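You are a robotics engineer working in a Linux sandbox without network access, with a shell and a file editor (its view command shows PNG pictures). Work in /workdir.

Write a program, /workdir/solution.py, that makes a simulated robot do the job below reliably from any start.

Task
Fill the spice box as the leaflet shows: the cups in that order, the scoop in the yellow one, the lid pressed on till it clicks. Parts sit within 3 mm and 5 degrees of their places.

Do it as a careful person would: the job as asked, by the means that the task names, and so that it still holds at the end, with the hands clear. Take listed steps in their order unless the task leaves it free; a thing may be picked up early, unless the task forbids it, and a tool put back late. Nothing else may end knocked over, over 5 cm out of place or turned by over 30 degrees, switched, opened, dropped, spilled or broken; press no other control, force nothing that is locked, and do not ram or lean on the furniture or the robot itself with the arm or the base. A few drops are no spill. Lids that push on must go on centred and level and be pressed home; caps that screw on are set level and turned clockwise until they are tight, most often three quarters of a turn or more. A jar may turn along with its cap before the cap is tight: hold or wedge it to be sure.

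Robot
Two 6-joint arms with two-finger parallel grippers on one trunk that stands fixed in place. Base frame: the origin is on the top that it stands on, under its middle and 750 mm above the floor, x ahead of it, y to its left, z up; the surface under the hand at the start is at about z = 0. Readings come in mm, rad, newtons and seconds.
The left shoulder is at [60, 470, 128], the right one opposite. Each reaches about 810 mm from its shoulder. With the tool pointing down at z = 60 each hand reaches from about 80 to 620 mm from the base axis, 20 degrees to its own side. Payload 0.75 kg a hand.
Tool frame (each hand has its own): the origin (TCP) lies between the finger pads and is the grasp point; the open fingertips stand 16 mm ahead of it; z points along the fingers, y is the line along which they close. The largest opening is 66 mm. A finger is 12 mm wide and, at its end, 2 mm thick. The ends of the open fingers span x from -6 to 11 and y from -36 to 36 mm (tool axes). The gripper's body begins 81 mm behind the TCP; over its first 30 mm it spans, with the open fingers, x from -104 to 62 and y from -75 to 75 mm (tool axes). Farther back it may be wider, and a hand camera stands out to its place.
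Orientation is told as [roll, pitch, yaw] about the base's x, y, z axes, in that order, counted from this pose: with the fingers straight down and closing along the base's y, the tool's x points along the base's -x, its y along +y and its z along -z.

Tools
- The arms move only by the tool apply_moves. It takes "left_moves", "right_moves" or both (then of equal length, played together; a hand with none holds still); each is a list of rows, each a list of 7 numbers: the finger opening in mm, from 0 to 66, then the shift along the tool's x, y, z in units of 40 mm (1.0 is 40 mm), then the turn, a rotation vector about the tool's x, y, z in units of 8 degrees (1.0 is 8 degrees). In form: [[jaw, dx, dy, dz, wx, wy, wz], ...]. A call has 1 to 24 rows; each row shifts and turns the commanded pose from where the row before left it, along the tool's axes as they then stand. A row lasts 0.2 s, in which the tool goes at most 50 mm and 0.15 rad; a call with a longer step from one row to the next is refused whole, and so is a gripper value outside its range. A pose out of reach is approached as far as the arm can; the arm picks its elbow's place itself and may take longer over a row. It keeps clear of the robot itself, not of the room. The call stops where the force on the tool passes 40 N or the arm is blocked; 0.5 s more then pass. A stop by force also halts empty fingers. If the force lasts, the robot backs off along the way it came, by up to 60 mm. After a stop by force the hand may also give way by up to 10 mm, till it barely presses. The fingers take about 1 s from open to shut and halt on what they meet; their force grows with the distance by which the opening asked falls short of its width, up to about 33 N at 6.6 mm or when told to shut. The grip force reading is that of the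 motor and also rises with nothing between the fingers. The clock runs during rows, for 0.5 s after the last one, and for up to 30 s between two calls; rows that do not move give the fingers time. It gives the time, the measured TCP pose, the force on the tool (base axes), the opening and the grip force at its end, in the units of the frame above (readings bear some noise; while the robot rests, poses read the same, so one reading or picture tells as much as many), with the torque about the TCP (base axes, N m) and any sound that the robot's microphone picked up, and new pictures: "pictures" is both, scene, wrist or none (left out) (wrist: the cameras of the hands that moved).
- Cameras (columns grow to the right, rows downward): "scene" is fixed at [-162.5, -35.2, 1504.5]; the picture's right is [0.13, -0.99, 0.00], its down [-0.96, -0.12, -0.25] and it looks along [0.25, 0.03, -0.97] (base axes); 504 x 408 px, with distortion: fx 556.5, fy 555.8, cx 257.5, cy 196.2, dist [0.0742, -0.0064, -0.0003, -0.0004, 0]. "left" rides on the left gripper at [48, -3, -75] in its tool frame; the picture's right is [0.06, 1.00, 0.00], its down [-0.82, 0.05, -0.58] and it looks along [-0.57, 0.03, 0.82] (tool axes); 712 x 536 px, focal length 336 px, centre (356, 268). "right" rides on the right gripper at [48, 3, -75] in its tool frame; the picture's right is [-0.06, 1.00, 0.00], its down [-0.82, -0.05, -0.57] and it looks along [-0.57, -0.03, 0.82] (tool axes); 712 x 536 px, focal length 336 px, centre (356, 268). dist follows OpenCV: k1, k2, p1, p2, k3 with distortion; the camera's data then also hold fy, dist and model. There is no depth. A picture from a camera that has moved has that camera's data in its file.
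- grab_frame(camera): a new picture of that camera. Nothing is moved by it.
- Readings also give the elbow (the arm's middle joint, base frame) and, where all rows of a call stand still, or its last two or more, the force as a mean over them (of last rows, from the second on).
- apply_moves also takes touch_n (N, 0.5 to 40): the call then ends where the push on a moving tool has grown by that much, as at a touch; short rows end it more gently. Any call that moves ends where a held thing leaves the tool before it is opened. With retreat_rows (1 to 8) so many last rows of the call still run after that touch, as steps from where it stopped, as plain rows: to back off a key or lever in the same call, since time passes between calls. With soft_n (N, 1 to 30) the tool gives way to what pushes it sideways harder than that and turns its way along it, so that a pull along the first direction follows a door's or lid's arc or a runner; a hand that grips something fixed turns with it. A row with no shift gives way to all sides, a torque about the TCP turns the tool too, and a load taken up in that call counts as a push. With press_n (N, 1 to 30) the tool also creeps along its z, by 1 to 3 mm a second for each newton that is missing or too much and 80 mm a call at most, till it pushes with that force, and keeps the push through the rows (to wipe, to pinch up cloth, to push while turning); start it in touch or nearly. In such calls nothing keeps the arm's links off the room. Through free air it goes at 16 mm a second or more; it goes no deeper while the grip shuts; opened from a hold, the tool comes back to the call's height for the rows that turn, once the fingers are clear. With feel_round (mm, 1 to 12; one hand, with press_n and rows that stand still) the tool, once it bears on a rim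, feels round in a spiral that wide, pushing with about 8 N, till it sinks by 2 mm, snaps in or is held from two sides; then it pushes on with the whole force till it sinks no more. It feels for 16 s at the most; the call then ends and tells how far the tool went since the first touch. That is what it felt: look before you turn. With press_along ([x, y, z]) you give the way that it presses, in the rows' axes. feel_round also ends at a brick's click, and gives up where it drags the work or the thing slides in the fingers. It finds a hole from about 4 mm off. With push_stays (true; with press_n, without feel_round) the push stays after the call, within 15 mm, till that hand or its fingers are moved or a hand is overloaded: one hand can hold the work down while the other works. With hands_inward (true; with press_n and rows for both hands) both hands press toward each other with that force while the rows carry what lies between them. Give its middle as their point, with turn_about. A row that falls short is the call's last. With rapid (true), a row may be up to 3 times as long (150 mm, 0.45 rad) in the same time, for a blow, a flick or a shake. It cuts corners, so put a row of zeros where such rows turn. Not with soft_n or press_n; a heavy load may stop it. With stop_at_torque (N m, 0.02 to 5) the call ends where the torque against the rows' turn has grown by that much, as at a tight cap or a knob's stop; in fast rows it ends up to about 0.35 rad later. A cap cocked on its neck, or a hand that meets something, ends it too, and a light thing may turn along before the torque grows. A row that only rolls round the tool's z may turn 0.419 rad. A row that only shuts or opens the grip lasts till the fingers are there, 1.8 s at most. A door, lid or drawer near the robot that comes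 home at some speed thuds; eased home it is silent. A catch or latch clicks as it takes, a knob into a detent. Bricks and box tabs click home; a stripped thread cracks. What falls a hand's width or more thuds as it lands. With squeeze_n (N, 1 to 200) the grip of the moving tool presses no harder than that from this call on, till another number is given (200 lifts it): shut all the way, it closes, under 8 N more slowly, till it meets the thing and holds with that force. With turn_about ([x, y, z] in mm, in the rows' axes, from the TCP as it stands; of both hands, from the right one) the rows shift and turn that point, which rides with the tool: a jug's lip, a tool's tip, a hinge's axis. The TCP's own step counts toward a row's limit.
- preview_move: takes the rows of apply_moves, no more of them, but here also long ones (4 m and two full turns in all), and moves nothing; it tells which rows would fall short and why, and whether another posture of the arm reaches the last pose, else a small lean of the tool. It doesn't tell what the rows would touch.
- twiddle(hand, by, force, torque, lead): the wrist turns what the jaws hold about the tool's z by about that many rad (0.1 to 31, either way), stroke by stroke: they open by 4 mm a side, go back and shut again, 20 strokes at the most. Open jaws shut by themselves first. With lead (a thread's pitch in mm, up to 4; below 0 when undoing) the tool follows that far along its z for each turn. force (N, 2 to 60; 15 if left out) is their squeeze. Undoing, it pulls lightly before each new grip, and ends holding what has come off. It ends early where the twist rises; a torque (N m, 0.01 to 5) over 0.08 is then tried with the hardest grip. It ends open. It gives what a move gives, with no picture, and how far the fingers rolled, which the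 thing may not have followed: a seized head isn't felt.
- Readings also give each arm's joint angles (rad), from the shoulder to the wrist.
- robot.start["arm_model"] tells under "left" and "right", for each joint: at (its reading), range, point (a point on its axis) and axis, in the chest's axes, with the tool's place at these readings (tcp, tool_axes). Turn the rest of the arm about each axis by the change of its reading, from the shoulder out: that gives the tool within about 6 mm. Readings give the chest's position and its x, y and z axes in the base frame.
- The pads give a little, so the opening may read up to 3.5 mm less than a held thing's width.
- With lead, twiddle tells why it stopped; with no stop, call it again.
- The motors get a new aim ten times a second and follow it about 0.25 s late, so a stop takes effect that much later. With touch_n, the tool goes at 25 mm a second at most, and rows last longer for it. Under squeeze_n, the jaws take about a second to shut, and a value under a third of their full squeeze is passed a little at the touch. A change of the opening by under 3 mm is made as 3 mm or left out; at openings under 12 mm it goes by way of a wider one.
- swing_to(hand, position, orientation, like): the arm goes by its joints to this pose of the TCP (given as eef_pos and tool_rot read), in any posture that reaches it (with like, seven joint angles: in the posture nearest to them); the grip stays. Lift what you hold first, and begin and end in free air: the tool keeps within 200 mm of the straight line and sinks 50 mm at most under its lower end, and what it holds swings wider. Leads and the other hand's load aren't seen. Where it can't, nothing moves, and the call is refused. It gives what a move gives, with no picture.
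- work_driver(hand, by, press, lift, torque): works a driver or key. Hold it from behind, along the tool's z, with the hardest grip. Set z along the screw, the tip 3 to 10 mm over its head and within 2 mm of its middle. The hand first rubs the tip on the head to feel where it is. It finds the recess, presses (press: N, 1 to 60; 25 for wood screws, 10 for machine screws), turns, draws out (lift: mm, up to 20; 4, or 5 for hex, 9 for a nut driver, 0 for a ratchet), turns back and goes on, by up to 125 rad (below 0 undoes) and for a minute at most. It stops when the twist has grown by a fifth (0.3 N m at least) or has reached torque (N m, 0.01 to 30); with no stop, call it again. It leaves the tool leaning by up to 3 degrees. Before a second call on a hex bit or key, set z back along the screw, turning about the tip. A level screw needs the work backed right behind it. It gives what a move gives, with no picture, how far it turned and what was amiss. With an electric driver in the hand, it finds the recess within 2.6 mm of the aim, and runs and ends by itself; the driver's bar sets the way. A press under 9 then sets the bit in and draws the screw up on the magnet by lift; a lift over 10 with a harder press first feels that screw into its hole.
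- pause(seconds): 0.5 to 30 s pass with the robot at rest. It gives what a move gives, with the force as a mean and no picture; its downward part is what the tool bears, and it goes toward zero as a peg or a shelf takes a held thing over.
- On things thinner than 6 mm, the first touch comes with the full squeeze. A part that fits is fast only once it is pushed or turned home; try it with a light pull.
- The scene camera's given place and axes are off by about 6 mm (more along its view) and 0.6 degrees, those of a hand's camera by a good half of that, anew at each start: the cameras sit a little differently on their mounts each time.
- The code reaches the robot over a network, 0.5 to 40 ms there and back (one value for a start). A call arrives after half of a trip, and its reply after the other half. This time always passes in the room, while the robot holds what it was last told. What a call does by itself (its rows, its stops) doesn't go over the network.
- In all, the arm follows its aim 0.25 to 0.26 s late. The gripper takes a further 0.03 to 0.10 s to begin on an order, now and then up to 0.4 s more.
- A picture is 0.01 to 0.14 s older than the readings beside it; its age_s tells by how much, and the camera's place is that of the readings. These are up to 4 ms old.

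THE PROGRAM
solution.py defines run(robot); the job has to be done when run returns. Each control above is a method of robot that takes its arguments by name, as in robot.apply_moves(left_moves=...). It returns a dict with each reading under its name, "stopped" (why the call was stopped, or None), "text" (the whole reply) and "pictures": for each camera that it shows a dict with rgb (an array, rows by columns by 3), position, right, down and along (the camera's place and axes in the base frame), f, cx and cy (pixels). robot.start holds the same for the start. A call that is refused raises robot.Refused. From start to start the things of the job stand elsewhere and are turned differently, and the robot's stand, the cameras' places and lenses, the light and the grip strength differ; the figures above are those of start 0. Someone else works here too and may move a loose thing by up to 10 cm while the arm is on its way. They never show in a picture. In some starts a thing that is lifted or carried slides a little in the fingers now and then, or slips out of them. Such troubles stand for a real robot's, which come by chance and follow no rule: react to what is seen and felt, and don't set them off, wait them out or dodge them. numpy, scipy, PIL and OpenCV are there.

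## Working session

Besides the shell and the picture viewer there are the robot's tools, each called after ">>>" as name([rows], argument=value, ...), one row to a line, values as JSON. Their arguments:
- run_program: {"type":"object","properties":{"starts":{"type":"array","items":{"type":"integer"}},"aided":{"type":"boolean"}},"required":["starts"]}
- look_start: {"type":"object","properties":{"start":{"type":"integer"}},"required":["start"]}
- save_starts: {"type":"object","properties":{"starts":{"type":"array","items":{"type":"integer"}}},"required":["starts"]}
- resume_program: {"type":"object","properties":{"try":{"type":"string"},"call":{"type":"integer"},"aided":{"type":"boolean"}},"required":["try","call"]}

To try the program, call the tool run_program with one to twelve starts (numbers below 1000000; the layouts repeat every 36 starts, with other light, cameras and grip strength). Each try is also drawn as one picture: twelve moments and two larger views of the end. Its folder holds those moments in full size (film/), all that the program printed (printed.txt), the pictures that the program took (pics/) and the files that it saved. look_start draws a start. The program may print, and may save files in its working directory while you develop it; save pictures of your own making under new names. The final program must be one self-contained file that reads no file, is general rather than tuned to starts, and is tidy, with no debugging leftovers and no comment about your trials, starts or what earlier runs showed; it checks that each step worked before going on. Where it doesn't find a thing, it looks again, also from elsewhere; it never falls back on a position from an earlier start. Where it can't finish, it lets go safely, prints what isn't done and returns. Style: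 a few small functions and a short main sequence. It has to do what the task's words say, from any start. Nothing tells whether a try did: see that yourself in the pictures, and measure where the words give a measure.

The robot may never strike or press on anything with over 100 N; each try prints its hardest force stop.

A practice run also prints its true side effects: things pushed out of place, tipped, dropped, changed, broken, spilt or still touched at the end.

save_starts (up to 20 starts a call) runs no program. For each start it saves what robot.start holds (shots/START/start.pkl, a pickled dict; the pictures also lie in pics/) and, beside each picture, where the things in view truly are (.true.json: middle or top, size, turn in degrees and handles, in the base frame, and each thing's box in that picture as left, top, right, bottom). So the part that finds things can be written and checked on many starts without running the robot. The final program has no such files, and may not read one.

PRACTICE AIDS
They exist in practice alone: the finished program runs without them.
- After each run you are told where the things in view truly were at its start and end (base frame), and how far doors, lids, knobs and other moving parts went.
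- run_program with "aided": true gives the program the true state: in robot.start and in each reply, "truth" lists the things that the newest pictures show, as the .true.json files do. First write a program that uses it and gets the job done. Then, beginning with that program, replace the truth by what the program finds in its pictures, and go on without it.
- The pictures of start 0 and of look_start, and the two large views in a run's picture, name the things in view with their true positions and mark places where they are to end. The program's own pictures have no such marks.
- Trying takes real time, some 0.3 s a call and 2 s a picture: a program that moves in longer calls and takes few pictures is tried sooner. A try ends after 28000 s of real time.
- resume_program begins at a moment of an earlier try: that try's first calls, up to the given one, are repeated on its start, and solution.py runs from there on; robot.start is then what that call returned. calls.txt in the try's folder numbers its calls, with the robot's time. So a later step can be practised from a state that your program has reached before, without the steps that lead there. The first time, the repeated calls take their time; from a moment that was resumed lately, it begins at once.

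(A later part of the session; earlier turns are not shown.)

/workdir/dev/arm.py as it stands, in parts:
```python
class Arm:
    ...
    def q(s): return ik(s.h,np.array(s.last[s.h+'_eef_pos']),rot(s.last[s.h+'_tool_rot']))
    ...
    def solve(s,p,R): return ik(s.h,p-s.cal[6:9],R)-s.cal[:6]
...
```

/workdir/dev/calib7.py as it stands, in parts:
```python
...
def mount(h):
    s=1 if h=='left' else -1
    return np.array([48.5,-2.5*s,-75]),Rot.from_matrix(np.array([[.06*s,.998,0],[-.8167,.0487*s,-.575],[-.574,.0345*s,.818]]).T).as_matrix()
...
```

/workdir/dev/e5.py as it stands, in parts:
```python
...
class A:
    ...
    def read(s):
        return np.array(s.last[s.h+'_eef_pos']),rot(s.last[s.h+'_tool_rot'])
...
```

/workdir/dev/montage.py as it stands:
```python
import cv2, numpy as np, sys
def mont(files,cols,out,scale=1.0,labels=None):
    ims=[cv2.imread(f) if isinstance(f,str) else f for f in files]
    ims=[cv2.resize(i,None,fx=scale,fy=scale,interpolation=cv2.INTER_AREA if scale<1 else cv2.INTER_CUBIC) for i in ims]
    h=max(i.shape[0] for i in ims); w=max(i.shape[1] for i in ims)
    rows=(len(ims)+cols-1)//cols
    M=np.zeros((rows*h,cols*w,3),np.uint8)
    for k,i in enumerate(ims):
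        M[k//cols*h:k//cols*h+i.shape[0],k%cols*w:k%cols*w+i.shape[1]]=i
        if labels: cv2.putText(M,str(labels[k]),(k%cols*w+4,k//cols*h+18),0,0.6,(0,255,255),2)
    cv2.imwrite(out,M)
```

View /workdir/dev/m0.png

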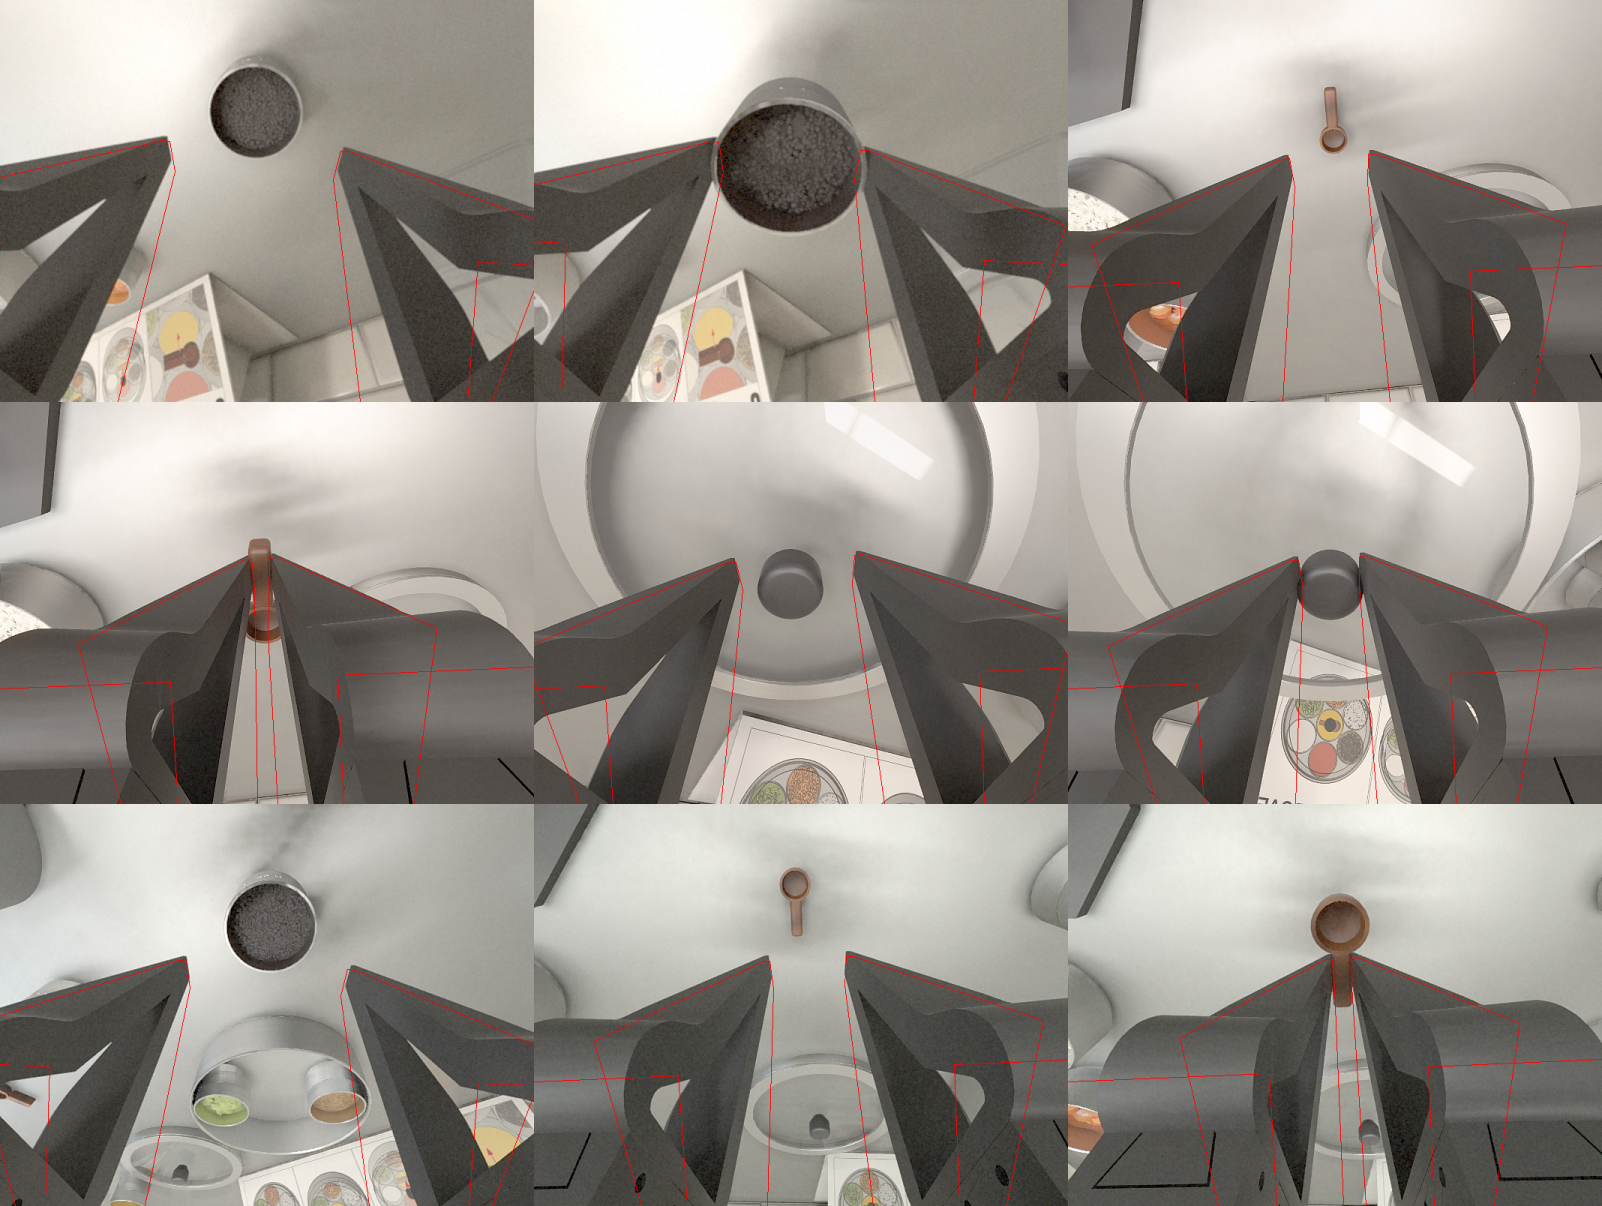

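```bash
cd /workdir; grep -E "hover|settle|enter" runs/009_start1/out.txt | sed 's/  */ /g' | awk '{print}' | sed -E 's/ F \[[^]]*\] gap [0-9.]+ [0-9.]+//; s/\[[^]]*\] e/e/' | head -70
```

```text
18 r hover e [-0.4 -1.1 -8.1] [ -8. 5. -48. -19.]
18 r settle e [-0.6 1.6 -4.3] [ -8. -6. -49. -19.]
19 r settle e [ 0. -0.2 1.5] [ -8. -6. -49. -14.]
21 r enter e [0.9 1.1 2. ] [ -8. -6. -49. -14.]
32 r settle e [-1.1 -1.9 1.6] [ -1. -2. -34. -6.]
33 r settle e [-1.4 0.4 -2.2] [ -1. -2. -34. -13.]
43 r hover e [-0.3 0.9 -1.3] [ -9. 6. -39. -19.]
44 r settle e [ 0.2 -0.5 -1.6] [ -9. 9. -44. -19.]
45 r settle e [ 0.4 -0.5 -2.4] [ -9. 11. -50. -19.]
46 r settle e [-1.3 -0.4 -2.4] [ -9. 2. -50. -19.]
46 r settle e [ 1.9 -0.4 3.7] [ -9. 2. -50. -11.]
47 r settle e [ 1.4 0.6 -0.7] [ -9. 1. -50. -11.]
49 r enter e [ 0.6 -1.8 0.3] [ -9. 1. -50. -11.]
62 l settle e [ 0.9 -0.3 -0.7] [ 0. 0. -22. -13.]
72 l hover e [ 1.3 -0.6 -0.5] [-14. 15. -13. -14.]
72 l settle e [-0.7 -0.5 -5.3] [-14. 10. -21. -14.]
73 l settle e [-0.5 -0.7 -3.2] [-14. 10. -28. -13.]
74 l settle e [-1.9 0.1 -5.8] [-14. 3. -36. -13.]
74 l settle e [-0.7 0.5 -3.3] [-14. 3. -43. -13.]
75 l settle e [ 1.3 -0.5 -0.5] [-14. 3. -46. -13.]
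77 l enter e [-0.2 -0.5 3.4] [-14. 3. -46. -13.]
87 l settle e [0.4 1. 3.6] [ -5. -3. -31. -20.]
88 l settle e [0.8 0.9 2.6] [ 0. 0. -31. -20.]
90 l settle e [-2.2 -1. -3.2] [ -6. -0. -31. -20.]
91 l settle e [-1.1 0.5 -0.2] [ -6. -0. -31. -20.]
92 l settle e [ 0.5 -0.7 0.6] [ -6. -0. -31. -20.]
94 l settle e [ 0.2 0.2 -0.7] [ -0. 5. -31. -20.]
101 l hover e [-0.3 1.7 -3.2] [ -5. 1. -29. -22.]
102 l settle e [-0.4 0.2 -2. ] [ -5. 1. -32. -23.]
103 l enter e [-0.3 -1.4 -0.1] [ -5. 1. -32. -23.]
119 r settle e [-0.7 -0.9 0.1] [ -1. 1. -29. -14.]
120 r settle e [0.4 0.8 0.3] [ 0. 1. -29. -14.]
122 r settle e [ 1.1 -1.8 0.2] [ -2. 7. -31. -14.]
123 r settle e [ 0.4 0.4 -0.5] [ -2. 6. -32. -14.]
132 r settle e [-0.9 -0.9 -0.7] [-10. 6. -24. -9.]
133 r settle e [ 0.8 -0.1 -2.4] [-10. 6. -25. -9.]
134 r settle e [ 1.2 -1.1 1.4] [-10. 6. -27. -1.]
135 r settle e [ 1.2 -1.1 2. ] [-10. 16. -29. -1.]
136 r settle e [-0.5 -0.2 -0.6] [-10. 14. -29. -1.]
148 r settle e [-1.9 -0.1 -1.5] [ -6. 8. -45. -9.]
149 r settle e [-1.7 -0.1 -1.3] [ -5. 8. -45. -15.]
150 r settle e [ 0.2 -0.1 -0. ] [ -5. 8. -45. -15.]
158 r hover e [ 0.4 1.4 -6.7] [-17. 21. -61. -3.]
159 r settle e [-0.6 -2.1 -4.4] [-17. 20. -68. -3.]
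160 r settle e [-0.1 0.9 0.5] [-17. 20. -57. -3.]
160 r settle e [-0.8 -0.1 0. ] [-15. 20. -57. -7.]
161 r settle e [ 0.3 -0.7 -0.5] [-18. 20. -57. -2.]
162 r settle e [-3.7 -0.2 -5.4] [-18. 8. -60. -2.]
```

```bash
mkdir -p /workdir/src; cd /workdir/src; cat > p1_head.py <<'E'
"""Fill the spice box as its leaflet shows, then press the lid on.

The hand cameras survey the table; the rims seen in those pictures also calibrate both arms.
Each part is then found again, picked, lined up with the box by eye, set down and inspected.
Lengths are in mm, angles in rad, and places in the robot's base frame.
"""
from collections import namedtuple

import cv2
import numpy as np
from scipy.optimize import linear_sum_assignment
from scipy.spatial.transform import Rotation

UP = np.array([0., 0., 1.])
TOOL_DOWN = np.diag([-1., 1., -1.])

# Circular edges of each kind of part, as (radius, half width, height above its foot).
RIMS = {'cup': [(27., .75, 40.)], 'box': [(87.3, .75, 45.3)], 'lid': [(92.25, 0., 14.3), (78., 0., 14.3)]}


# ---------------------------------------------------------------- geometry

def about_z(a):
    return np.array([[np.cos(a), -np.sin(a), 0], [np.sin(a), np.cos(a), 0], [0, 0, 1]])


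def about_y(a):
    return np.array([[np.cos(a), 0, np.sin(a)], [0, 1, 0], [-np.sin(a), 0, np.cos(a)]])


def turn(vector):
    return cv2.Rodrigues(np.asarray(vector, float))[0]


def heading(a):
    return np.array([np.cos(a), np.sin(a), 0.])


def wrap(a):
    return (a + np.pi) % (2 * np.pi) - np.pi


def at_height(p, z):
    return np.array([p[0], p[1], z], float)


def apart(p, q):
    return np.hypot(p[0] - q[0], p[1] - q[1])


UPPER_ARM, FOREARM, HAND = np.array([59.55, 0., 300.]), 300., 199.7


def forward(q):
    """Tool place (from the shoulder) and axes at the joint angles q."""
    upper = about_z(q[0]) @ about_y(q[1])
    fore = upper @ about_y(q[2])
    axes = fore @ about_z(q[3]) @ about_y(q[4]) @ about_z(q[5])
    return upper @ UPPER_ARM + FOREARM * fore[:, 2] + HAND * axes[:, 2], axes


def inverse(place, axes):
    """Joint angles, elbow up, for a tool place (from the shoulder) and axes."""
    wrist = place - HAND * axes[:, 2]
    length, crank = np.linalg.norm(UPPER_ARM), np.arctan2(UPPER_ARM[0], UPPER_ARM[2])
    bend = np.arccos(np.clip((wrist @ wrist - length ** 2 - FOREARM ** 2) / (2 * length * FOREARM), -1, 1))
    waist = np.arctan2(wrist[1], wrist[0])
    shoulder = (np.arctan2(np.hypot(*wrist[:2]), wrist[2]) - crank
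                - np.arctan2(FOREARM * np.sin(bend), length + FOREARM * np.cos(bend)))
    rest = (about_z(waist) @ about_y(shoulder + bend + crank)).T @ axes
    return np.array([waist, shoulder, bend + crank, np.arctan2(rest[1, 2], rest[0, 2]),
                     np.arccos(np.clip(rest[2, 2], -1, 1)), np.arctan2(rest[2, 1], -rest[2, 0])])

E
cat > p3_view.py <<'E'

# ---------------------------------------------------------------- pictures

# Outline of one finger as the hand camera sees it (tool axes, y from the pad).
FINGER = np.array([[-9, 0, -58], [-7, -.5, 17], [8, -.5, 17], [8, 4, 17], [17, 24, -30], [17, 150, -30], [-9, 150, -58]])
Outline = namedtuple('Outline', 'points across width')
Fit = namedtuple('Fit', 'place score seen pixels weights')


class View:
    """A hand camera's picture, placed by its arm's present calibration."""

    def __init__(self, arm, picture, gap):
        self.arm, self.rgb, self.f = arm, picture['rgb'], picture['f']
        self.middle = np.array([picture['cx'], picture['cy']]) - .5
        place, axes = camera_pose(picture)
        axes = axes @ arm.mount[1].T
        self.q = inverse(place - axes @ arm.mount[0] - arm.shoulder, axes)
        self.free = np.ones(self.rgb.shape[:2], np.uint8)
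        self.place, self.axes = arm.mount[0] + arm.errors[9:12], arm.mount[1]
        for side in (1, -1):
            finger = self.project((FINGER + [0, gap / 2, 0]) * [1, side, 1])
            cv2.fillPoly(self.free, [finger.astype(np.int32)], 0)
        self.free = cv2.erode(self.free, np.ones((5, 5)), borderValue=0)
        self.update()

    def update(self):
        self.place, self.axes = self.arm.camera(self.q, self.arm.errors)

    def project(self, points):
        local = (points - self.place) @ self.axes
        return local[..., :2] / np.maximum(local[..., 2:], 1e-3) * self.f + self.middle

    def rays(self, pixels):
        return np.c_[(pixels - self.middle) / self.f, np.ones(len(pixels))]

    def sample(self, image, pixels, mode=cv2.INTER_LINEAR):
        return cv2.remap(image, np.atleast_3d(pixels).reshape(len(pixels), -1, 2).astype(np.float32), None, mode)

    def shows(self, points):
        return self.sample(self.free, self.project(points), cv2.INTER_NEAREST).squeeze() > 0

    def plan(self, centre, half, step):
        """The picture redrawn as a level square round centre: colours, places and what is in sight."""
        ticks = np.arange(-half, half + step / 2, step)
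        places = centre + np.stack(np.meshgrid(ticks, ticks, 0., indexing='ij'), -1)[:, :, 0]
        steep = np.hypot(*(places - self.place)[..., :2].T).T < 2 * (self.place[2] - centre[2])
        return self.sample(self.rgb, self.project(places)).astype(np.float32), places, self.shows(places) & steep


def camera_pose(picture):
    axes = Rotation.from_matrix(np.c_[picture['right'], picture['down'], picture['along']]).as_matrix()
    return np.array(picture['position'], float), axes


def outline(*parts):
    """Points round the rims of (kind, place) parts."""
    points, across, width = [], [], []
    for kind, place in parts:
        for radius, half, height in RIMS[kind]:
            out = np.array([heading(a) for a in np.linspace(0, 2 * np.pi, 48 if kind == 'cup' else 96, endpoint=False)])
            points.append(place + radius * out + height * UP)
            across.append(out)
            width.append(np.full(len(out), half))
    return Outline(np.vstack(points), np.vstack(across), np.concatenate(width))


def lookup(table, offsets):
    """Row by row, the table's value so many pixels from its middle (two columns a pixel)."""
    column = np.clip(2 * offsets + table.shape[1] // 2, 0, table.shape[1] - 1.001)
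    low, rows = column.astype(int), np.arange(len(table))
    return table[rows, low] + (table[rows, low + 1] - table[rows, low]) * (column - low)


def rim_evidence(view, pixels, normals, half_width, reach):
    """For each pixel, how much the picture looks like a rim at each offset along its normal."""
    offsets = np.arange(-reach - 4, reach + 4.1, .5)
    lines = pixels[:, None] + normals[:, None] * offsets[:, None]
    beside = normals[:, None, ::-1] * [-1, 1]
    colours = sum(view.sample(view.rgb, lines + k * beside, cv2.INTER_CUBIC).astype(float) for k in range(-2, 3)) / 5
    slope = 2 * np.sqrt((np.gradient(colours, axis=1) ** 2).mean(-1))
    offsets = offsets[8:-8]
    inner, outer = (lookup(slope, offsets[:, None] + k * half_width).T for k in (-1, 1))
    sharp = np.sqrt(inner) + np.sqrt(outer) + 2 * (inner * outer) ** .25
    return offsets, (inner / (inner + 8) + outer / (outer + 8)) / 2, sharp


def guesses(offsets, evidence, jacobian, prior):
    """The most promising moves of an outline, from random samples of the evidence's peaks."""
    smooth = cv2.GaussianBlur(evidence, (0, 1), offsets[-1] / 15 + .5)
    smooth -= cv2.blur(smooth, (21, 1))
    smooth[:, [0, -1]] = 0
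    peaks = np.where((smooth > np.roll(smooth, 1, 1)) & (smooth >= np.roll(smooth, -1, 1)), smooth.clip(0), 0) ** 2 + 1e-12
    drawn = np.random.default_rng(0).choice(peaks.size, (600, len(prior)), p=peaks.ravel() / peaks.sum())
    rows, columns = np.unravel_index(drawn, peaks.shape)
    part = jacobian[rows].transpose(0, 2, 1)
    moves = np.linalg.solve(part @ jacobian[rows] + np.eye(len(prior)) / 2,
                            part @ offsets[columns][..., None] - prior[:, None] / 2)[..., 0]
    moves[0] = 0
    merit = lookup(smooth, moves @ jacobian.T).mean(1) - .002 * ((moves + prior) ** 2).sum(1)
    return moves[np.argsort(-merit)[:6]]


def polish(move, offsets, evidence, sharp, jacobian, prior):
    """Pull a guess onto the nearest rim points; gives its merit, the move, the points' offsets and weights."""
    rows = np.arange(len(sharp))
    for scale in (1.5, 1., 1.):
        near = np.exp(-(offsets - (jacobian @ move)[:, None]) ** 2 / (8 * scale ** 2))
        k = np.argmax(sharp * near, 1).clip(2, len(offsets) - 3)
        k += np.sign(sharp[rows, k + 1] - sharp[rows, k - 1]).astype(int) * (
            np.maximum(sharp[rows, k + 1], sharp[rows, k - 1]) > sharp[rows, k])
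        before, top, after = sharp[rows, k - 1], sharp[rows, k], sharp[rows, k + 1]
        found = offsets[k] + np.clip((after - before) / np.maximum(2 * top - after - before, 1e-6), -1, 1) / 4
        for _ in range(3):
            weights = evidence[rows, k] ** 2 / (1 + ((found - jacobian @ move) / (.4 * scale)) ** 2)
            move = np.linalg.solve(jacobian.T * weights @ jacobian + np.eye(len(move)) / 10,
                                   jacobian.T * weights @ found - prior / 10)
    return lookup(evidence, jacobian @ move).mean() - .002 * ((move + prior) ** 2).sum(), move, found, weights


def fit(view, shape, place, spread, reach=8):
    """Match an outline near place; spread is how far it may shift (x, y, z) and tip (about x, y)."""
    spread, state = np.array(spread, float), np.zeros(5)
    pivot = shape.points.mean(0)

    def drawn(state, nudge=0.):
        move = state * spread
        return view.project((shape.points + nudge - pivot) @ turn([*move[3:], 0]).T + pivot + place + move[:3])

    for window in (reach, 4):
        pixels = drawn(state)
        normals = (drawn(state, np.cross(UP, shape.across)) - pixels)[:, ::-1] * [1, -1]
        normals /= np.linalg.norm(normals, axis=1, keepdims=True) + 1e-9
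        scale = np.abs(((drawn(state, shape.across) - pixels) * normals).sum(1))
        half_width = np.where(shape.width > 0, np.hypot(scale * shape.width, .6), 0).clip(0, 3.9)
        seen = view.sample(view.free, pixels, cv2.INTER_NEAREST).ravel() > 0
        if seen.sum() < 16:
            return Fit(place, 0., 0., None, None)
        jacobian = np.array([((drawn(state + d) - pixels) * normals).sum(1) * 1e3 for d in np.eye(5) / 1e3]).T[seen]
        offsets, evidence, sharp = rim_evidence(view, pixels[seen], normals[seen], half_width[seen], window)
        starts = guesses(offsets, evidence, jacobian, state) if window > 4 else [np.zeros(5)]
        score, move, found, weights = max((polish(m, offsets, evidence, sharp, jacobian, state) for m in starts),
                                          key=lambda result: result[0])
        state = state + move
    return Fit(place + (state * spread)[:3], score, seen.mean(), pixels[seen] + normals[seen] * found[:, None],
               np.sqrt(weights) * scale[seen])


def ring_peaks(view, kind, count):
    """Places on the table where the picture has edges like the rims of this kind of part."""
    height, step = RIMS[kind][0][2], 1.5 if kind == 'cup' else 2.5
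    drop = view.place[2] - height
    colours, places, seen = view.plan(at_height(view.place + .7 * drop * view.axes[:, 2], height), 1.4 * drop, step)
    colours = cv2.GaussianBlur(colours, (0, 0), .7)
    slope = np.gradient(colours, axis=0) + 1j * np.gradient(colours, axis=1)
    doubled = (slope ** 2).mean(-1)
    seen = cv2.erode(seen.astype(np.float32), np.ones((3, 3)))
    edges = doubled / (np.abs(doubled) + 12) * seen
    ticks = np.arange(-(RIMS[kind][0][0] // step) - 4, RIMS[kind][0][0] // step + 5) * step
    spoke = ticks[:, None] + 1j * ticks
    band = sum(np.exp(-((np.abs(spoke) - radius) / step) ** 2) for radius, _, _ in RIMS[kind])
    kernel = band / band.sum() * np.exp(2j * np.angle(spoke))
    match = cv2.filter2D(edges.real, -1, kernel.real) + cv2.filter2D(edges.imag, -1, kernel.imag)
    match /= np.maximum(cv2.filter2D(seen, -1, np.abs(kernel), borderType=cv2.BORDER_CONSTANT), .6)
    peaks = (match == cv2.dilate(match, np.ones((21, 21)))) & (match > .15)
    return [at_height(p, 0) for p in places[peaks][np.argsort(-match[peaks])[:count]]]

E
cat > ../dev/stub.py <<'E'
import sys,pickle,time
exec(open('/workdir/src/p1_head.py').read()); exec(open('/workdir/src/p3_view.py').read())
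np.set_printoptions(precision=2,suppress=True,linewidth=200)
class Arm:
    def __init__(self,h,start):
        self.name=h; self.shoulder=np.array([60,470. if h=='left' else -470,128]); self.errors=np.zeros(15)
        p,R=np.array(start[h+'_eef_pos']),Rotation.from_euler('xyz',start[h+'_tool_rot']).as_matrix()@TOOL_DOWN
        c,A=camera_pose(start['pictures'][h]); self.mount=(R.T@(c-p),R.T@A)
    def camera(self,q,e):
        p,R=forward(q+e[:6]); return self.shoulder+e[6:9]+p+R@(self.mount[0]+e[9:12]),R@turn(e[12:])@self.mount[1]
CAL={(1,'left'):([-1.6,.6,-.5,5,-.6,-4.9],[-3.1,4.1,-.2],[-.3,-.1,-.1],[-3.6,-4.9,-1.1]),(1,'right'):([-.5,0,.2,2.3,1.4,1.4],[-.6,2.2,3.1],[-.1,0,0],[7.4,-3.7,-1.2]),
(14,'left'):([-.4,.1,-.1,1.5,.1,-.3],[3.8,-.8,-1.6],[0,0,0],[-1.4,.1,.1]),(14,'right'):([.2,-.2,-.2,-1.2,-.6,-.8],[.5,-2.8,0],[.1,-.1,0],[-5.5,1.7,-.8])}
def calvec(st,h): c=CAL[st,h]; return np.r_[np.radians(c[0]),c[3],c[1],np.radians(c[2])]
E
cat > ../dev/c1.py <<'E'
exec(open('/workdir/dev/stub.py').read())
for st in(1,14):
  L=pickle.load(open(f'/workdir/runs/007_start{st}/log.pkl','rb')); S=L[0][1]
  arms={h:Arm(h,S) for h in('left','right')}; T={t['name']:np.r_[t['centre'][:2],0] for t in S['truth']}
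  print(arms['left'].mount)
  for calibrated in(0,1):
    res={k:[] for k in RIMS}; vis={k:0 for k in RIMS}; t0=time.time(); n=0; miss=[]
    for tag,r in [x for x in L[1:] if x[0]=='rand'][::3]:
        h=r['hand']; a=arms[h]; a.errors=calvec(st,h); vt=View(a,r['pictures'][h],66); n+=1
        a.errors=calvec(st,h)*calibrated; v=View(a,r['pictures'][h],66)
        for kind in RIMS:
            names=[k for k in T if k.endswith(kind) and (kind!='lid' or 'spice' in k)]; sh=outline((kind,np.zeros(3)))
            can=[k for k in names if vt.shows(sh.points+T[k]).mean()>.6 and apart(T[k],vt.place)<1.7*(vt.place[2]-40)]; vis[kind]+=len(can); got=set()
            for p in ring_peaks(v,kind,8 if kind=='cup' else 2):
                f=fit(v,sh,p,[4,4,2,.01,.01] if calibrated else [15,15,15,.06,.06],6 if kind=='cup' else 14)
                if f.pixels is None: continue
                d=vt.rays(f.pixels)@vt.axes.T; P=vt.place+d*((RIMS[kind][0][2]-vt.place[2])/d[:,2:])
                e={k:np.median(np.min([abs(np.hypot(*(P-T[k])[:,:2].T)-r[0]) for r in RIMS[kind]],0)) for k in names}; k=min(e,key=e.get)
                res[kind].append((e[k]<2,f.score,f.seen)); 
                if e[k]<2 and f.score>.5: got.add(k)
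            miss+=[k.split()[0] for k in can if k not in got]
    print(st,'cal',calibrated,'%.2f s/view'%((time.time()-t0)/n),'missed',{k:miss.count(k) for k in set(miss)})
    for kind,R in res.items():
        R=np.array(R); ok=R[:,0]>0; g=R[:,2]>.55
        print('  ',kind,'visible',vis[kind],'true',ok.sum(),np.percentile(R[ok,1],[5,25,50,90]),'false',(~ok&g).sum(),np.sort(R[~ok&g,1])[::-1][:8])
E
python3 ../dev/c1.py
```

```text
(array([ 48.43,  -2.  , -74.89]), array([[ 0.06, -0.82, -0.57],
       [ 1.  ,  0.05,  0.03],
       [-0.  , -0.58,  0.82]]))
1 cal 0 0.19 s/view missed {'spice': 4, 'mustard': 2}
   cup visible 31 true 41 [0.6  0.71 0.77 0.87] false 139 [0.72 0.71 0.68 0.66 0.65 0.64 0.64 0.63]
   box visible 12 true 13 [0.61 0.64 0.69 0.79] false 33 [0.69 0.66 0.66 0.65 0.65 0.65 0.64 0.64]
   lid visible 12 true 16 [0.71 0.74 0.81 0.84] false 28 [0.49 0.43 0.43 0.43 0.39 0.39 0.39 0.39]
1 cal 1 0.17 s/view missed {}
   cup visible 31 true 44 [0.66 0.72 0.77 0.86] false 137 [0.73 0.71 0.71 0.69 0.67 0.65 0.61 0.61]
   box visible 12 true 19 [0.63 0.66 0.73 0.8 ] false 29 [0.62 0.59 0.55 0.54 0.51 0.49 0.49 0.45]
   lid visible 12 true 16 [0.71 0.79 0.83 0.85] false 30 [0.55 0.47 0.4  0.4  0.4  0.37 0.37 0.36]
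(array([ 47.02,  -4.08, -74.62]), array([[ 0.06, -0.82, -0.57],
       [ 1.  ,  0.05,  0.03],
       [ 0.  , -0.57,  0.82]]))
14 cal 0 0.23 s/view missed {'cumin': 1}
   cup visible 58 true 71 [0.72 0.8  0.84 0.91] false 114 [0.7  0.7  0.69 0.68 0.68 0.68 0.68 0.67]
   box visible 15 true 20 [0.67 0.71 0.74 0.79] false 27 [0.66 0.66 0.64 0.63 0.62 0.59 0.58 0.58]
   lid visible 9 true 16 [0.74 0.78 0.79 0.83] false 30 [0.49 0.47 0.42 0.41 0.4  0.39 0.39 0.39]
14 cal 1 0.30 s/view missed {}
   cup visible 58 true 70 [0.74 0.8  0.84 0.91] false 115 [0.7  0.68 0.66 0.66 0.65 0.65 0.65 0.65]
   box visible 15 true 21 [0.69 0.72 0.74 0.8 ] false 28 [0.62 0.58 0.53 0.51 0.49 0.49 0.48 0.48]
   lid visible 9 true 16 [0.77 0.79 0.81 0.83] false 31 [0.44 0.43 0.39 0.38 0.37 0.37 0.36 0.36]
```

```bash
cd /workdir/src; python3 - <<'E'
s=open('p3_view.py').read()
s=s.replace("""    return lookup(evidence, jacobian @ move).mean() - .002 * ((move + prior) ** 2).sum(), move, found, weights
""","""    agreed = evidence[rows, k] / (1 + ((found - jacobian @ move) / .7) ** 2)
    return agreed.mean() - .004 * ((move + prior) ** 2).sum(), move, found, weights
""")
s=s.replace("(match > .15)","(match > .2)")
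s=s.replace("return [at_height(p, 0) for p in places[peaks][np.argsort(-match[peaks])[:count]]]","return [at_height(p, 0) for p in places[peaks][np.argsort(-match[peaks])[:count]]]")
open('p3_view.py','w').write(s)
E
python3 ../dev/c1.py | grep -v "array\|^  *\["
```

```text
1 cal 0 0.21 s/view missed {'spice': 4, 'mustard': 2}
   cup visible 31 true 41 [0.55 0.66 0.72 0.84] false 137 [0.62 0.55 0.52 0.5  0.49 0.48 0.47 0.47]
   box visible 12 true 13 [0.52 0.55 0.57 0.75] false 33 [0.64 0.64 0.62 0.62 0.62 0.61 0.61 0.6 ]
   lid visible 12 true 16 [0.61 0.64 0.75 0.8 ] false 28 [0.35 0.34 0.34 0.34 0.33 0.31 0.31 0.31]
1 cal 1 0.20 s/view missed {}
   cup visible 31 true 44 [0.58 0.67 0.71 0.83] false 137 [0.6  0.6  0.52 0.51 0.51 0.48 0.43 0.42]
   box visible 12 true 19 [0.51 0.55 0.67 0.75] false 29 [0.51 0.48 0.39 0.38 0.33 0.33 0.3  0.28]
   lid visible 12 true 16 [0.62 0.7  0.75 0.81] false 29 [0.36 0.29 0.28 0.28 0.27 0.27 0.26 0.25]
14 cal 0 0.25 s/view missed {'cumin': 1}
   cup visible 58 true 71 [0.68 0.78 0.83 0.91] false 114 [0.56 0.55 0.55 0.53 0.52 0.51 0.51 0.51]
   box visible 15 true 20 [0.58 0.64 0.68 0.75] false 27 [0.6  0.58 0.57 0.56 0.56 0.54 0.49 0.49]
   lid visible 9 true 16 [0.68 0.71 0.73 0.78] false 31 [0.43 0.37 0.35 0.34 0.34 0.34 0.33 0.33]
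14 cal 1 0.30 s/view missed {}
   cup visible 58 true 70 [0.71 0.78 0.82 0.91] false 116 [0.56 0.51 0.51 0.48 0.47 0.47 0.47 0.47]
   box visible 15 true 21 [0.58 0.64 0.67 0.75] false 28 [0.5  0.43 0.38 0.37 0.35 0.33 0.32 0.32]
   lid visible 9 true 16 [0.69 0.72 0.75 0.78] false 31 [0.29 0.29 0.29 0.29 0.29 0.28 0.27 0.27]
```

```bash
cd /workdir/dev; cat > c2.py <<'E'
exec(open('/workdir/dev/stub.py').read())
import json
S=pickle.load(open('/workdir/shots/0/start.pkl','rb')); arms={h:Arm(h,S) for h in('left','right')}
PRIOR=np.array([.025,.008,.008,.05,.025,.05,5,5,1.5,3,3,3,.005,.005,.005])
def axes(yaw,lean): return about_z(yaw)@about_y(lean)@TOOL_DOWN
def layouts():
    o=[]
    for s in range(36):
        T=json.load(open(f'/workdir/shots/{s}/pics/000_scene.true.json'))['things']; d=[]
        for t in T:
            k='cup' if 'cup' in t['name'] else 'lid' if t['name']=='spice box lid' else 'box' if t['name']=='spice box' else None
            if k: d.append((k,np.r_[t['centre'][:2],0]))
        o.append(d)
    return o
LAY=layouts()
def mkview(h,p,R):
    a=arms[h]; v=View(a,dict(S['pictures'][h]),66); v.q=inverse(p-a.shoulder,R); v.update(); return v
def cover(views,ob=1.3):
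    X,Y=np.meshgrid(np.arange(600,-41,-40),np.arange(600,-561,-40),indexing='ij'); P=np.c_[X.ravel(),Y.ravel(),0*X.ravel()]
    sh=outline(('cup',np.zeros(3))).points[::4]; C=0
    for v in views: C=C+((v.shows(P[:,None]+sh).mean(1)>.75)&(np.hypot(*(P-v.place)[:,:2].T)<ob*(v.place[2]-40)))
    return C.reshape(X.shape)
def analyse(views,lay):
    n=30+2*len(lay); H=np.diag(np.r_[PRIOR**-2,PRIOR**-2,np.full(2*len(lay),1e-4)])
    for v in views:
        o=0 if v.arm.name=='left' else 15
        for i,(k,c) in enumerate(lay):
            sh=outline((k,c)); ok=v.shows(sh.points)
            if ok.mean()<.6 or apart(c,v.place)>1.7*(v.place[2]-40): continue
            P=sh.points[ok][::6]; A=sh.across[ok][::6]; U=v.project(P); N=(v.project(P+np.cross(UP,A))-U)[:,::-1]*[1,-1]; N/=np.linalg.norm(N,axis=1)[:,None]
            J=np.zeros((len(P),n))
            for j in range(15):
                v.place,v.axes=v.arm.camera(v.q,np.eye(15)[j]*1e-5); J[:,o+j]=((v.project(P)-U)*N).sum(1)*1e5
            v.update()
            for j in range(2): J[:,30+2*i+j]=((v.project(P+np.eye(3)[j]*1e-3)-U)*N).sum(1)*1e3
            H+=J.T@J/.8**2
    C=np.linalg.inv(H); out=[]
    for h,o,s in(('left',0,1),('right',15,-1)):
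        a=arms[h]
        def g(e):
            q=inverse(np.array([310,25*s,46])-a.shoulder,axes(-s*1.,0)); p,R=forward(q+e[:6]); p=p+a.shoulder+e[6:9]
            q2=inverse(np.array([310,25*s,115])-a.shoulder,axes(-s*1.,0)); c0,A0=a.camera(q2,0*e); c,A=a.camera(q2,e); d=A@A0.T@(np.array([310,25*s,40])-c0); t=c+d*(40-c[2])/d[2]
            return np.r_[(p-t)[:2],p[2],np.degrees(Rotation.from_matrix(R@forward(q)[1].T).as_rotvec())]
        G=np.array([(g(np.eye(15)[j]*1e-5)-g(np.zeros(15)))*1e5 for j in range(15)]).T
        out.append(np.sqrt(np.diag(G@C[o:o+15,o:o+15]@G.T)))
    return np.array(out)
def pattern(s,table):
    for az,r,z,yaw,lean in table:
        az,yaw,lean=np.radians([az,yaw,lean]); R=axes(-s*yaw,lean); w=np.array([60,470*s,z+0.])+r*heading(-s*az)
        yield w+HAND*R[:,2]+HAND*UP,R
def show(table):
    V=[mkview(h,p,R) for h,s in(('left',1),('right',-1)) for p,R in pattern(s,table)]
    for v in V[:len(table)]: print(v.q,(forward(v.q)[0]+v.arm.shoulder).round())
    for r in cover(V): print(''.join('%2d'%c if c else ' .' for c in r))
    A=np.array([analyse(V,l) for l in LAY[::4]]); print('rel x,y  z  tilt x,y yaw\n',np.median(A,0),'\n',A.max(0))
if __name__=='__main__':
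    T=[]
    for i,az in enumerate((15,45,70)):
        for r in((250,420) if i%2==0 else (420,250)):
            for k,(dy,lean) in enumerate(((-75,20),(75,20)) if r==250 else ((100,0),(-40,20))):
                T.append((az,r,250,az+dy,lean))
    show(T)
E
python3 c2.py
```

```text
[-0.26 -0.36  1.86 -0.34  1.72 -1.35] [267. 346. 262.]
[-0.26 -0.36  1.86  0.34  1.72  1.35] [301. 474. 262.]
[-0.26  0.22  1.21  0.    1.71  1.75] [466. 361. 250.]
[-0.26  0.22  1.21 -0.24  1.97 -0.76] [404. 332. 262.]
[-0.79  0.22  1.21  0.    1.71  1.75] [357. 173. 250.]
[-0.79  0.22  1.21 -0.24  1.97 -0.76] [289. 179. 262.]
[-0.79 -0.36  1.86 -0.34  1.72 -1.35] [178. 259. 262.]
[-0.79 -0.36  1.86  0.34  1.72  1.35] [271. 352. 262.]
[-1.22 -0.36  1.86 -0.34  1.72 -1.35] [ 77. 229. 262.]
[-1.22 -0.36  1.86  0.34  1.72  1.35] [201. 274. 262.]
[-1.22  0.22  1.21  0.    1.71  1.75] [204.  75. 250.]
[-1.22  0.22  1.21 -0.24  1.97 -0.76] [144. 109. 262.]
 1 1 3 2 1 1 2 3 2 2 1 1 1 1 2 2 2 1 1 1 1 2 2 3 2 1 1 2 1 1
 2 3 3 2 1 1 2 4 3 1 1 1 1 1 1 2 1 1 1 1 1 1 3 4 3 1 1 2 3 3
 2 3 3 3 1 2 4 5 4 3 2 2 2 3 2 3 2 3 2 2 2 2 4 5 4 2 1 3 3 3
 2 2 2 3 3 3 4 4 4 5 4 4 4 6 6 4 6 6 4 3 4 4 4 5 4 3 2 3 3 2
 2 2 3 2 3 4 4 5 7 6 6 7 9 7 5 4 5 7 9 7 6 6 7 6 4 4 3 2 3 2
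 2 3 3 3 2 6 6 6 5 7 7 9 9 8 3 2 3 8 9 9 7 7 6 6 6 6 2 3 3 3
 2 3 3 4 6 7 7 5 6 8 9 9 8 6 3 2 3 6 8 9 9 8 6 5 6 7 6 4 3 3
 2 3 3 5 8 7 6 7 8 9 8 7 8 4 3 2 3 4 8 7 8 9 8 7 6 7 8 4 3 3
 2 3 4 6 7 8 9 9 8 8 8 7 9 7 5 7 5 7 9 7 8 8 8 9 9 8 7 6 4 3
 1 3 3 4 7 8 9 9 8 7 4 7 71010121010 7 7 4 7 8 9 9 9 7 4 3 3
 . 1 3 3 3 5 8 9 9 8 8 9 8 9101210 9 8 9 8 8 9 9 8 4 4 3 3 1
 . 1 3 2 2 2 4 7 7 7 7 7 7 7 8 8 8 8 7 7 7 8 7 7 4 2 2 2 3 1
 . 2 3 3 1 1 1 4 7 6 5 5 6 5 6 6 6 5 6 5 5 6 7 4 1 1 1 3 3 2
 . 1 3 3 1 2 2 3 3 5 5 4 5 6 9 6 9 6 5 4 5 5 3 3 2 2 1 3 3 1
 . 1 3 6 3 3 3 3 3 4 3 4 6 7 8 8 8 6 6 4 3 4 3 3 3 3 3 6 3 1
 . . 1 3 3 3 3 2 2 2 3 3 5 6 8 8 7 6 5 3 3 2 2 2 3 3 3 3 . .
 . . . 1 2 2 2 1 1 2 2 4 3 4 4 6 4 4 3 3 2 2 1 1 2 2 2 1 . .
rel x,y  z  tilt x,y yaw
 [[0.21 0.21 0.6  0.04 0.03 0.49]
 [0.18 0.21 0.55 0.04 0.03 0.49]] 
 [[0.31 0.27 0.76 0.08 0.05 0.49]
 [0.31 0.32 0.9  0.06 0.03 0.49]]
```

```bash
cd /workdir/dev; cat > c3.py <<'E'
exec(open('/workdir/dev/stub.py').read())
import json,glob,os
from montage import mont
D=[]; crops={}
for d in sorted(glob.glob('/workdir/shots/*')):
    S=pickle.load(open(d+'/start.pkl','rb'))
    for h in('left','right'):
        a=Arm(h,S); v=View(a,S['pictures'][h],66)
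        T={t['name']:np.r_[t['centre'][:2],0] for t in json.load(open(f'{d}/pics/000_{h}.true.json'))['things'] if 'cup' in t['name']}
        sh=outline(('cup',np.zeros(3))); got={}
        for p in ring_peaks(v,'cup',8):
            f=fit(v,sh,p,[15,15,15,.06,.06],6)
            if f.score<.55 or f.seen<.7 or not T: continue
            dd=v.rays(f.pixels)@v.axes.T; c=(v.place+dd*((40-v.place[2])/dd[:,2:])).mean(0)
            k=min(T,key=lambda k:apart(T[k],c))
            if apart(T[k],c)<45 and f.score>got.get(k,(0,))[0]: got[k]=(f.score,f)
        for k,(sc,f) in got.items():
            m=f.pixels.mean(0); ins=m+(f.pixels-m)*np.linspace(.1,.8,6)[:,None,None]; out=m+(f.pixels-m)*np.linspace(1.7,3,6)[:,None,None]
            col=lambda U: np.median(v.sample(v.rgb,U)[v.sample(v.free,U,cv2.INTER_NEAREST)>0],0)
            D.append((os.path.basename(d),h,k.split()[0],col(ins),col(out)))
            r=int(abs(f.pixels-m).max()*1.8); crops.setdefault(k,[]).append(cv2.resize(cv2.getRectSubPix(v.rgb[...,::-1].copy(),(2*r,2*r),tuple(m)),(70,70)))
pickle.dump(D,open('cols.pkl','wb'))
mont([ (crops[k][i] if i<len(crops[k]) else np.zeros((70,70,3),np.uint8)) for k in crops for i in range(22)],22,'m0.png')
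for k in sorted({d[2] for d in D}):
    I=np.array([d[3] for d in D if d[2]==k]); O=np.array([d[4] for d in D if d[2]==k]); L=np.log((I+8)/(O+8))
    F=np.c_[L[:,0]-L[:,1],L[:,1]-L[:,2],L[:,1]]
    print('%-9s'%k,len(I),np.median(F,0),F.min(0),F.max(0))
E
python3 c3.py
```

```text
cardamom  7 [-0.11  0.56 -0.07] [-0.16  0.47 -0.35] [-0.11  0.57  0.11]
chilli    13 [ 0.86  0.08 -0.79] [ 0.83  0.05 -1.09] [ 0.91  0.09 -0.61]
cumin     10 [ 0.26  0.32 -0.4 ] [ 0.23  0.31 -0.54] [ 0.26  0.34 -0.26]
lentil    15 [ 0.58  0.55 -0.27] [ 0.55  0.48 -0.67] [ 0.6   0.6  -0.03]
mustard   7 [ 0.06 -0.02 -0.97] [ 0.04 -0.04 -1.28] [ 0.08  0.02 -0.75]
salt      5 [0.02 0.02 0.  ] [ 0.01 -0.   -0.13] [0.02 0.03 0.27]
turmeric  3 [ 0.32  0.99 -0.07] [ 0.31  0.96 -0.17] [ 0.33  1.   -0.  ]
```

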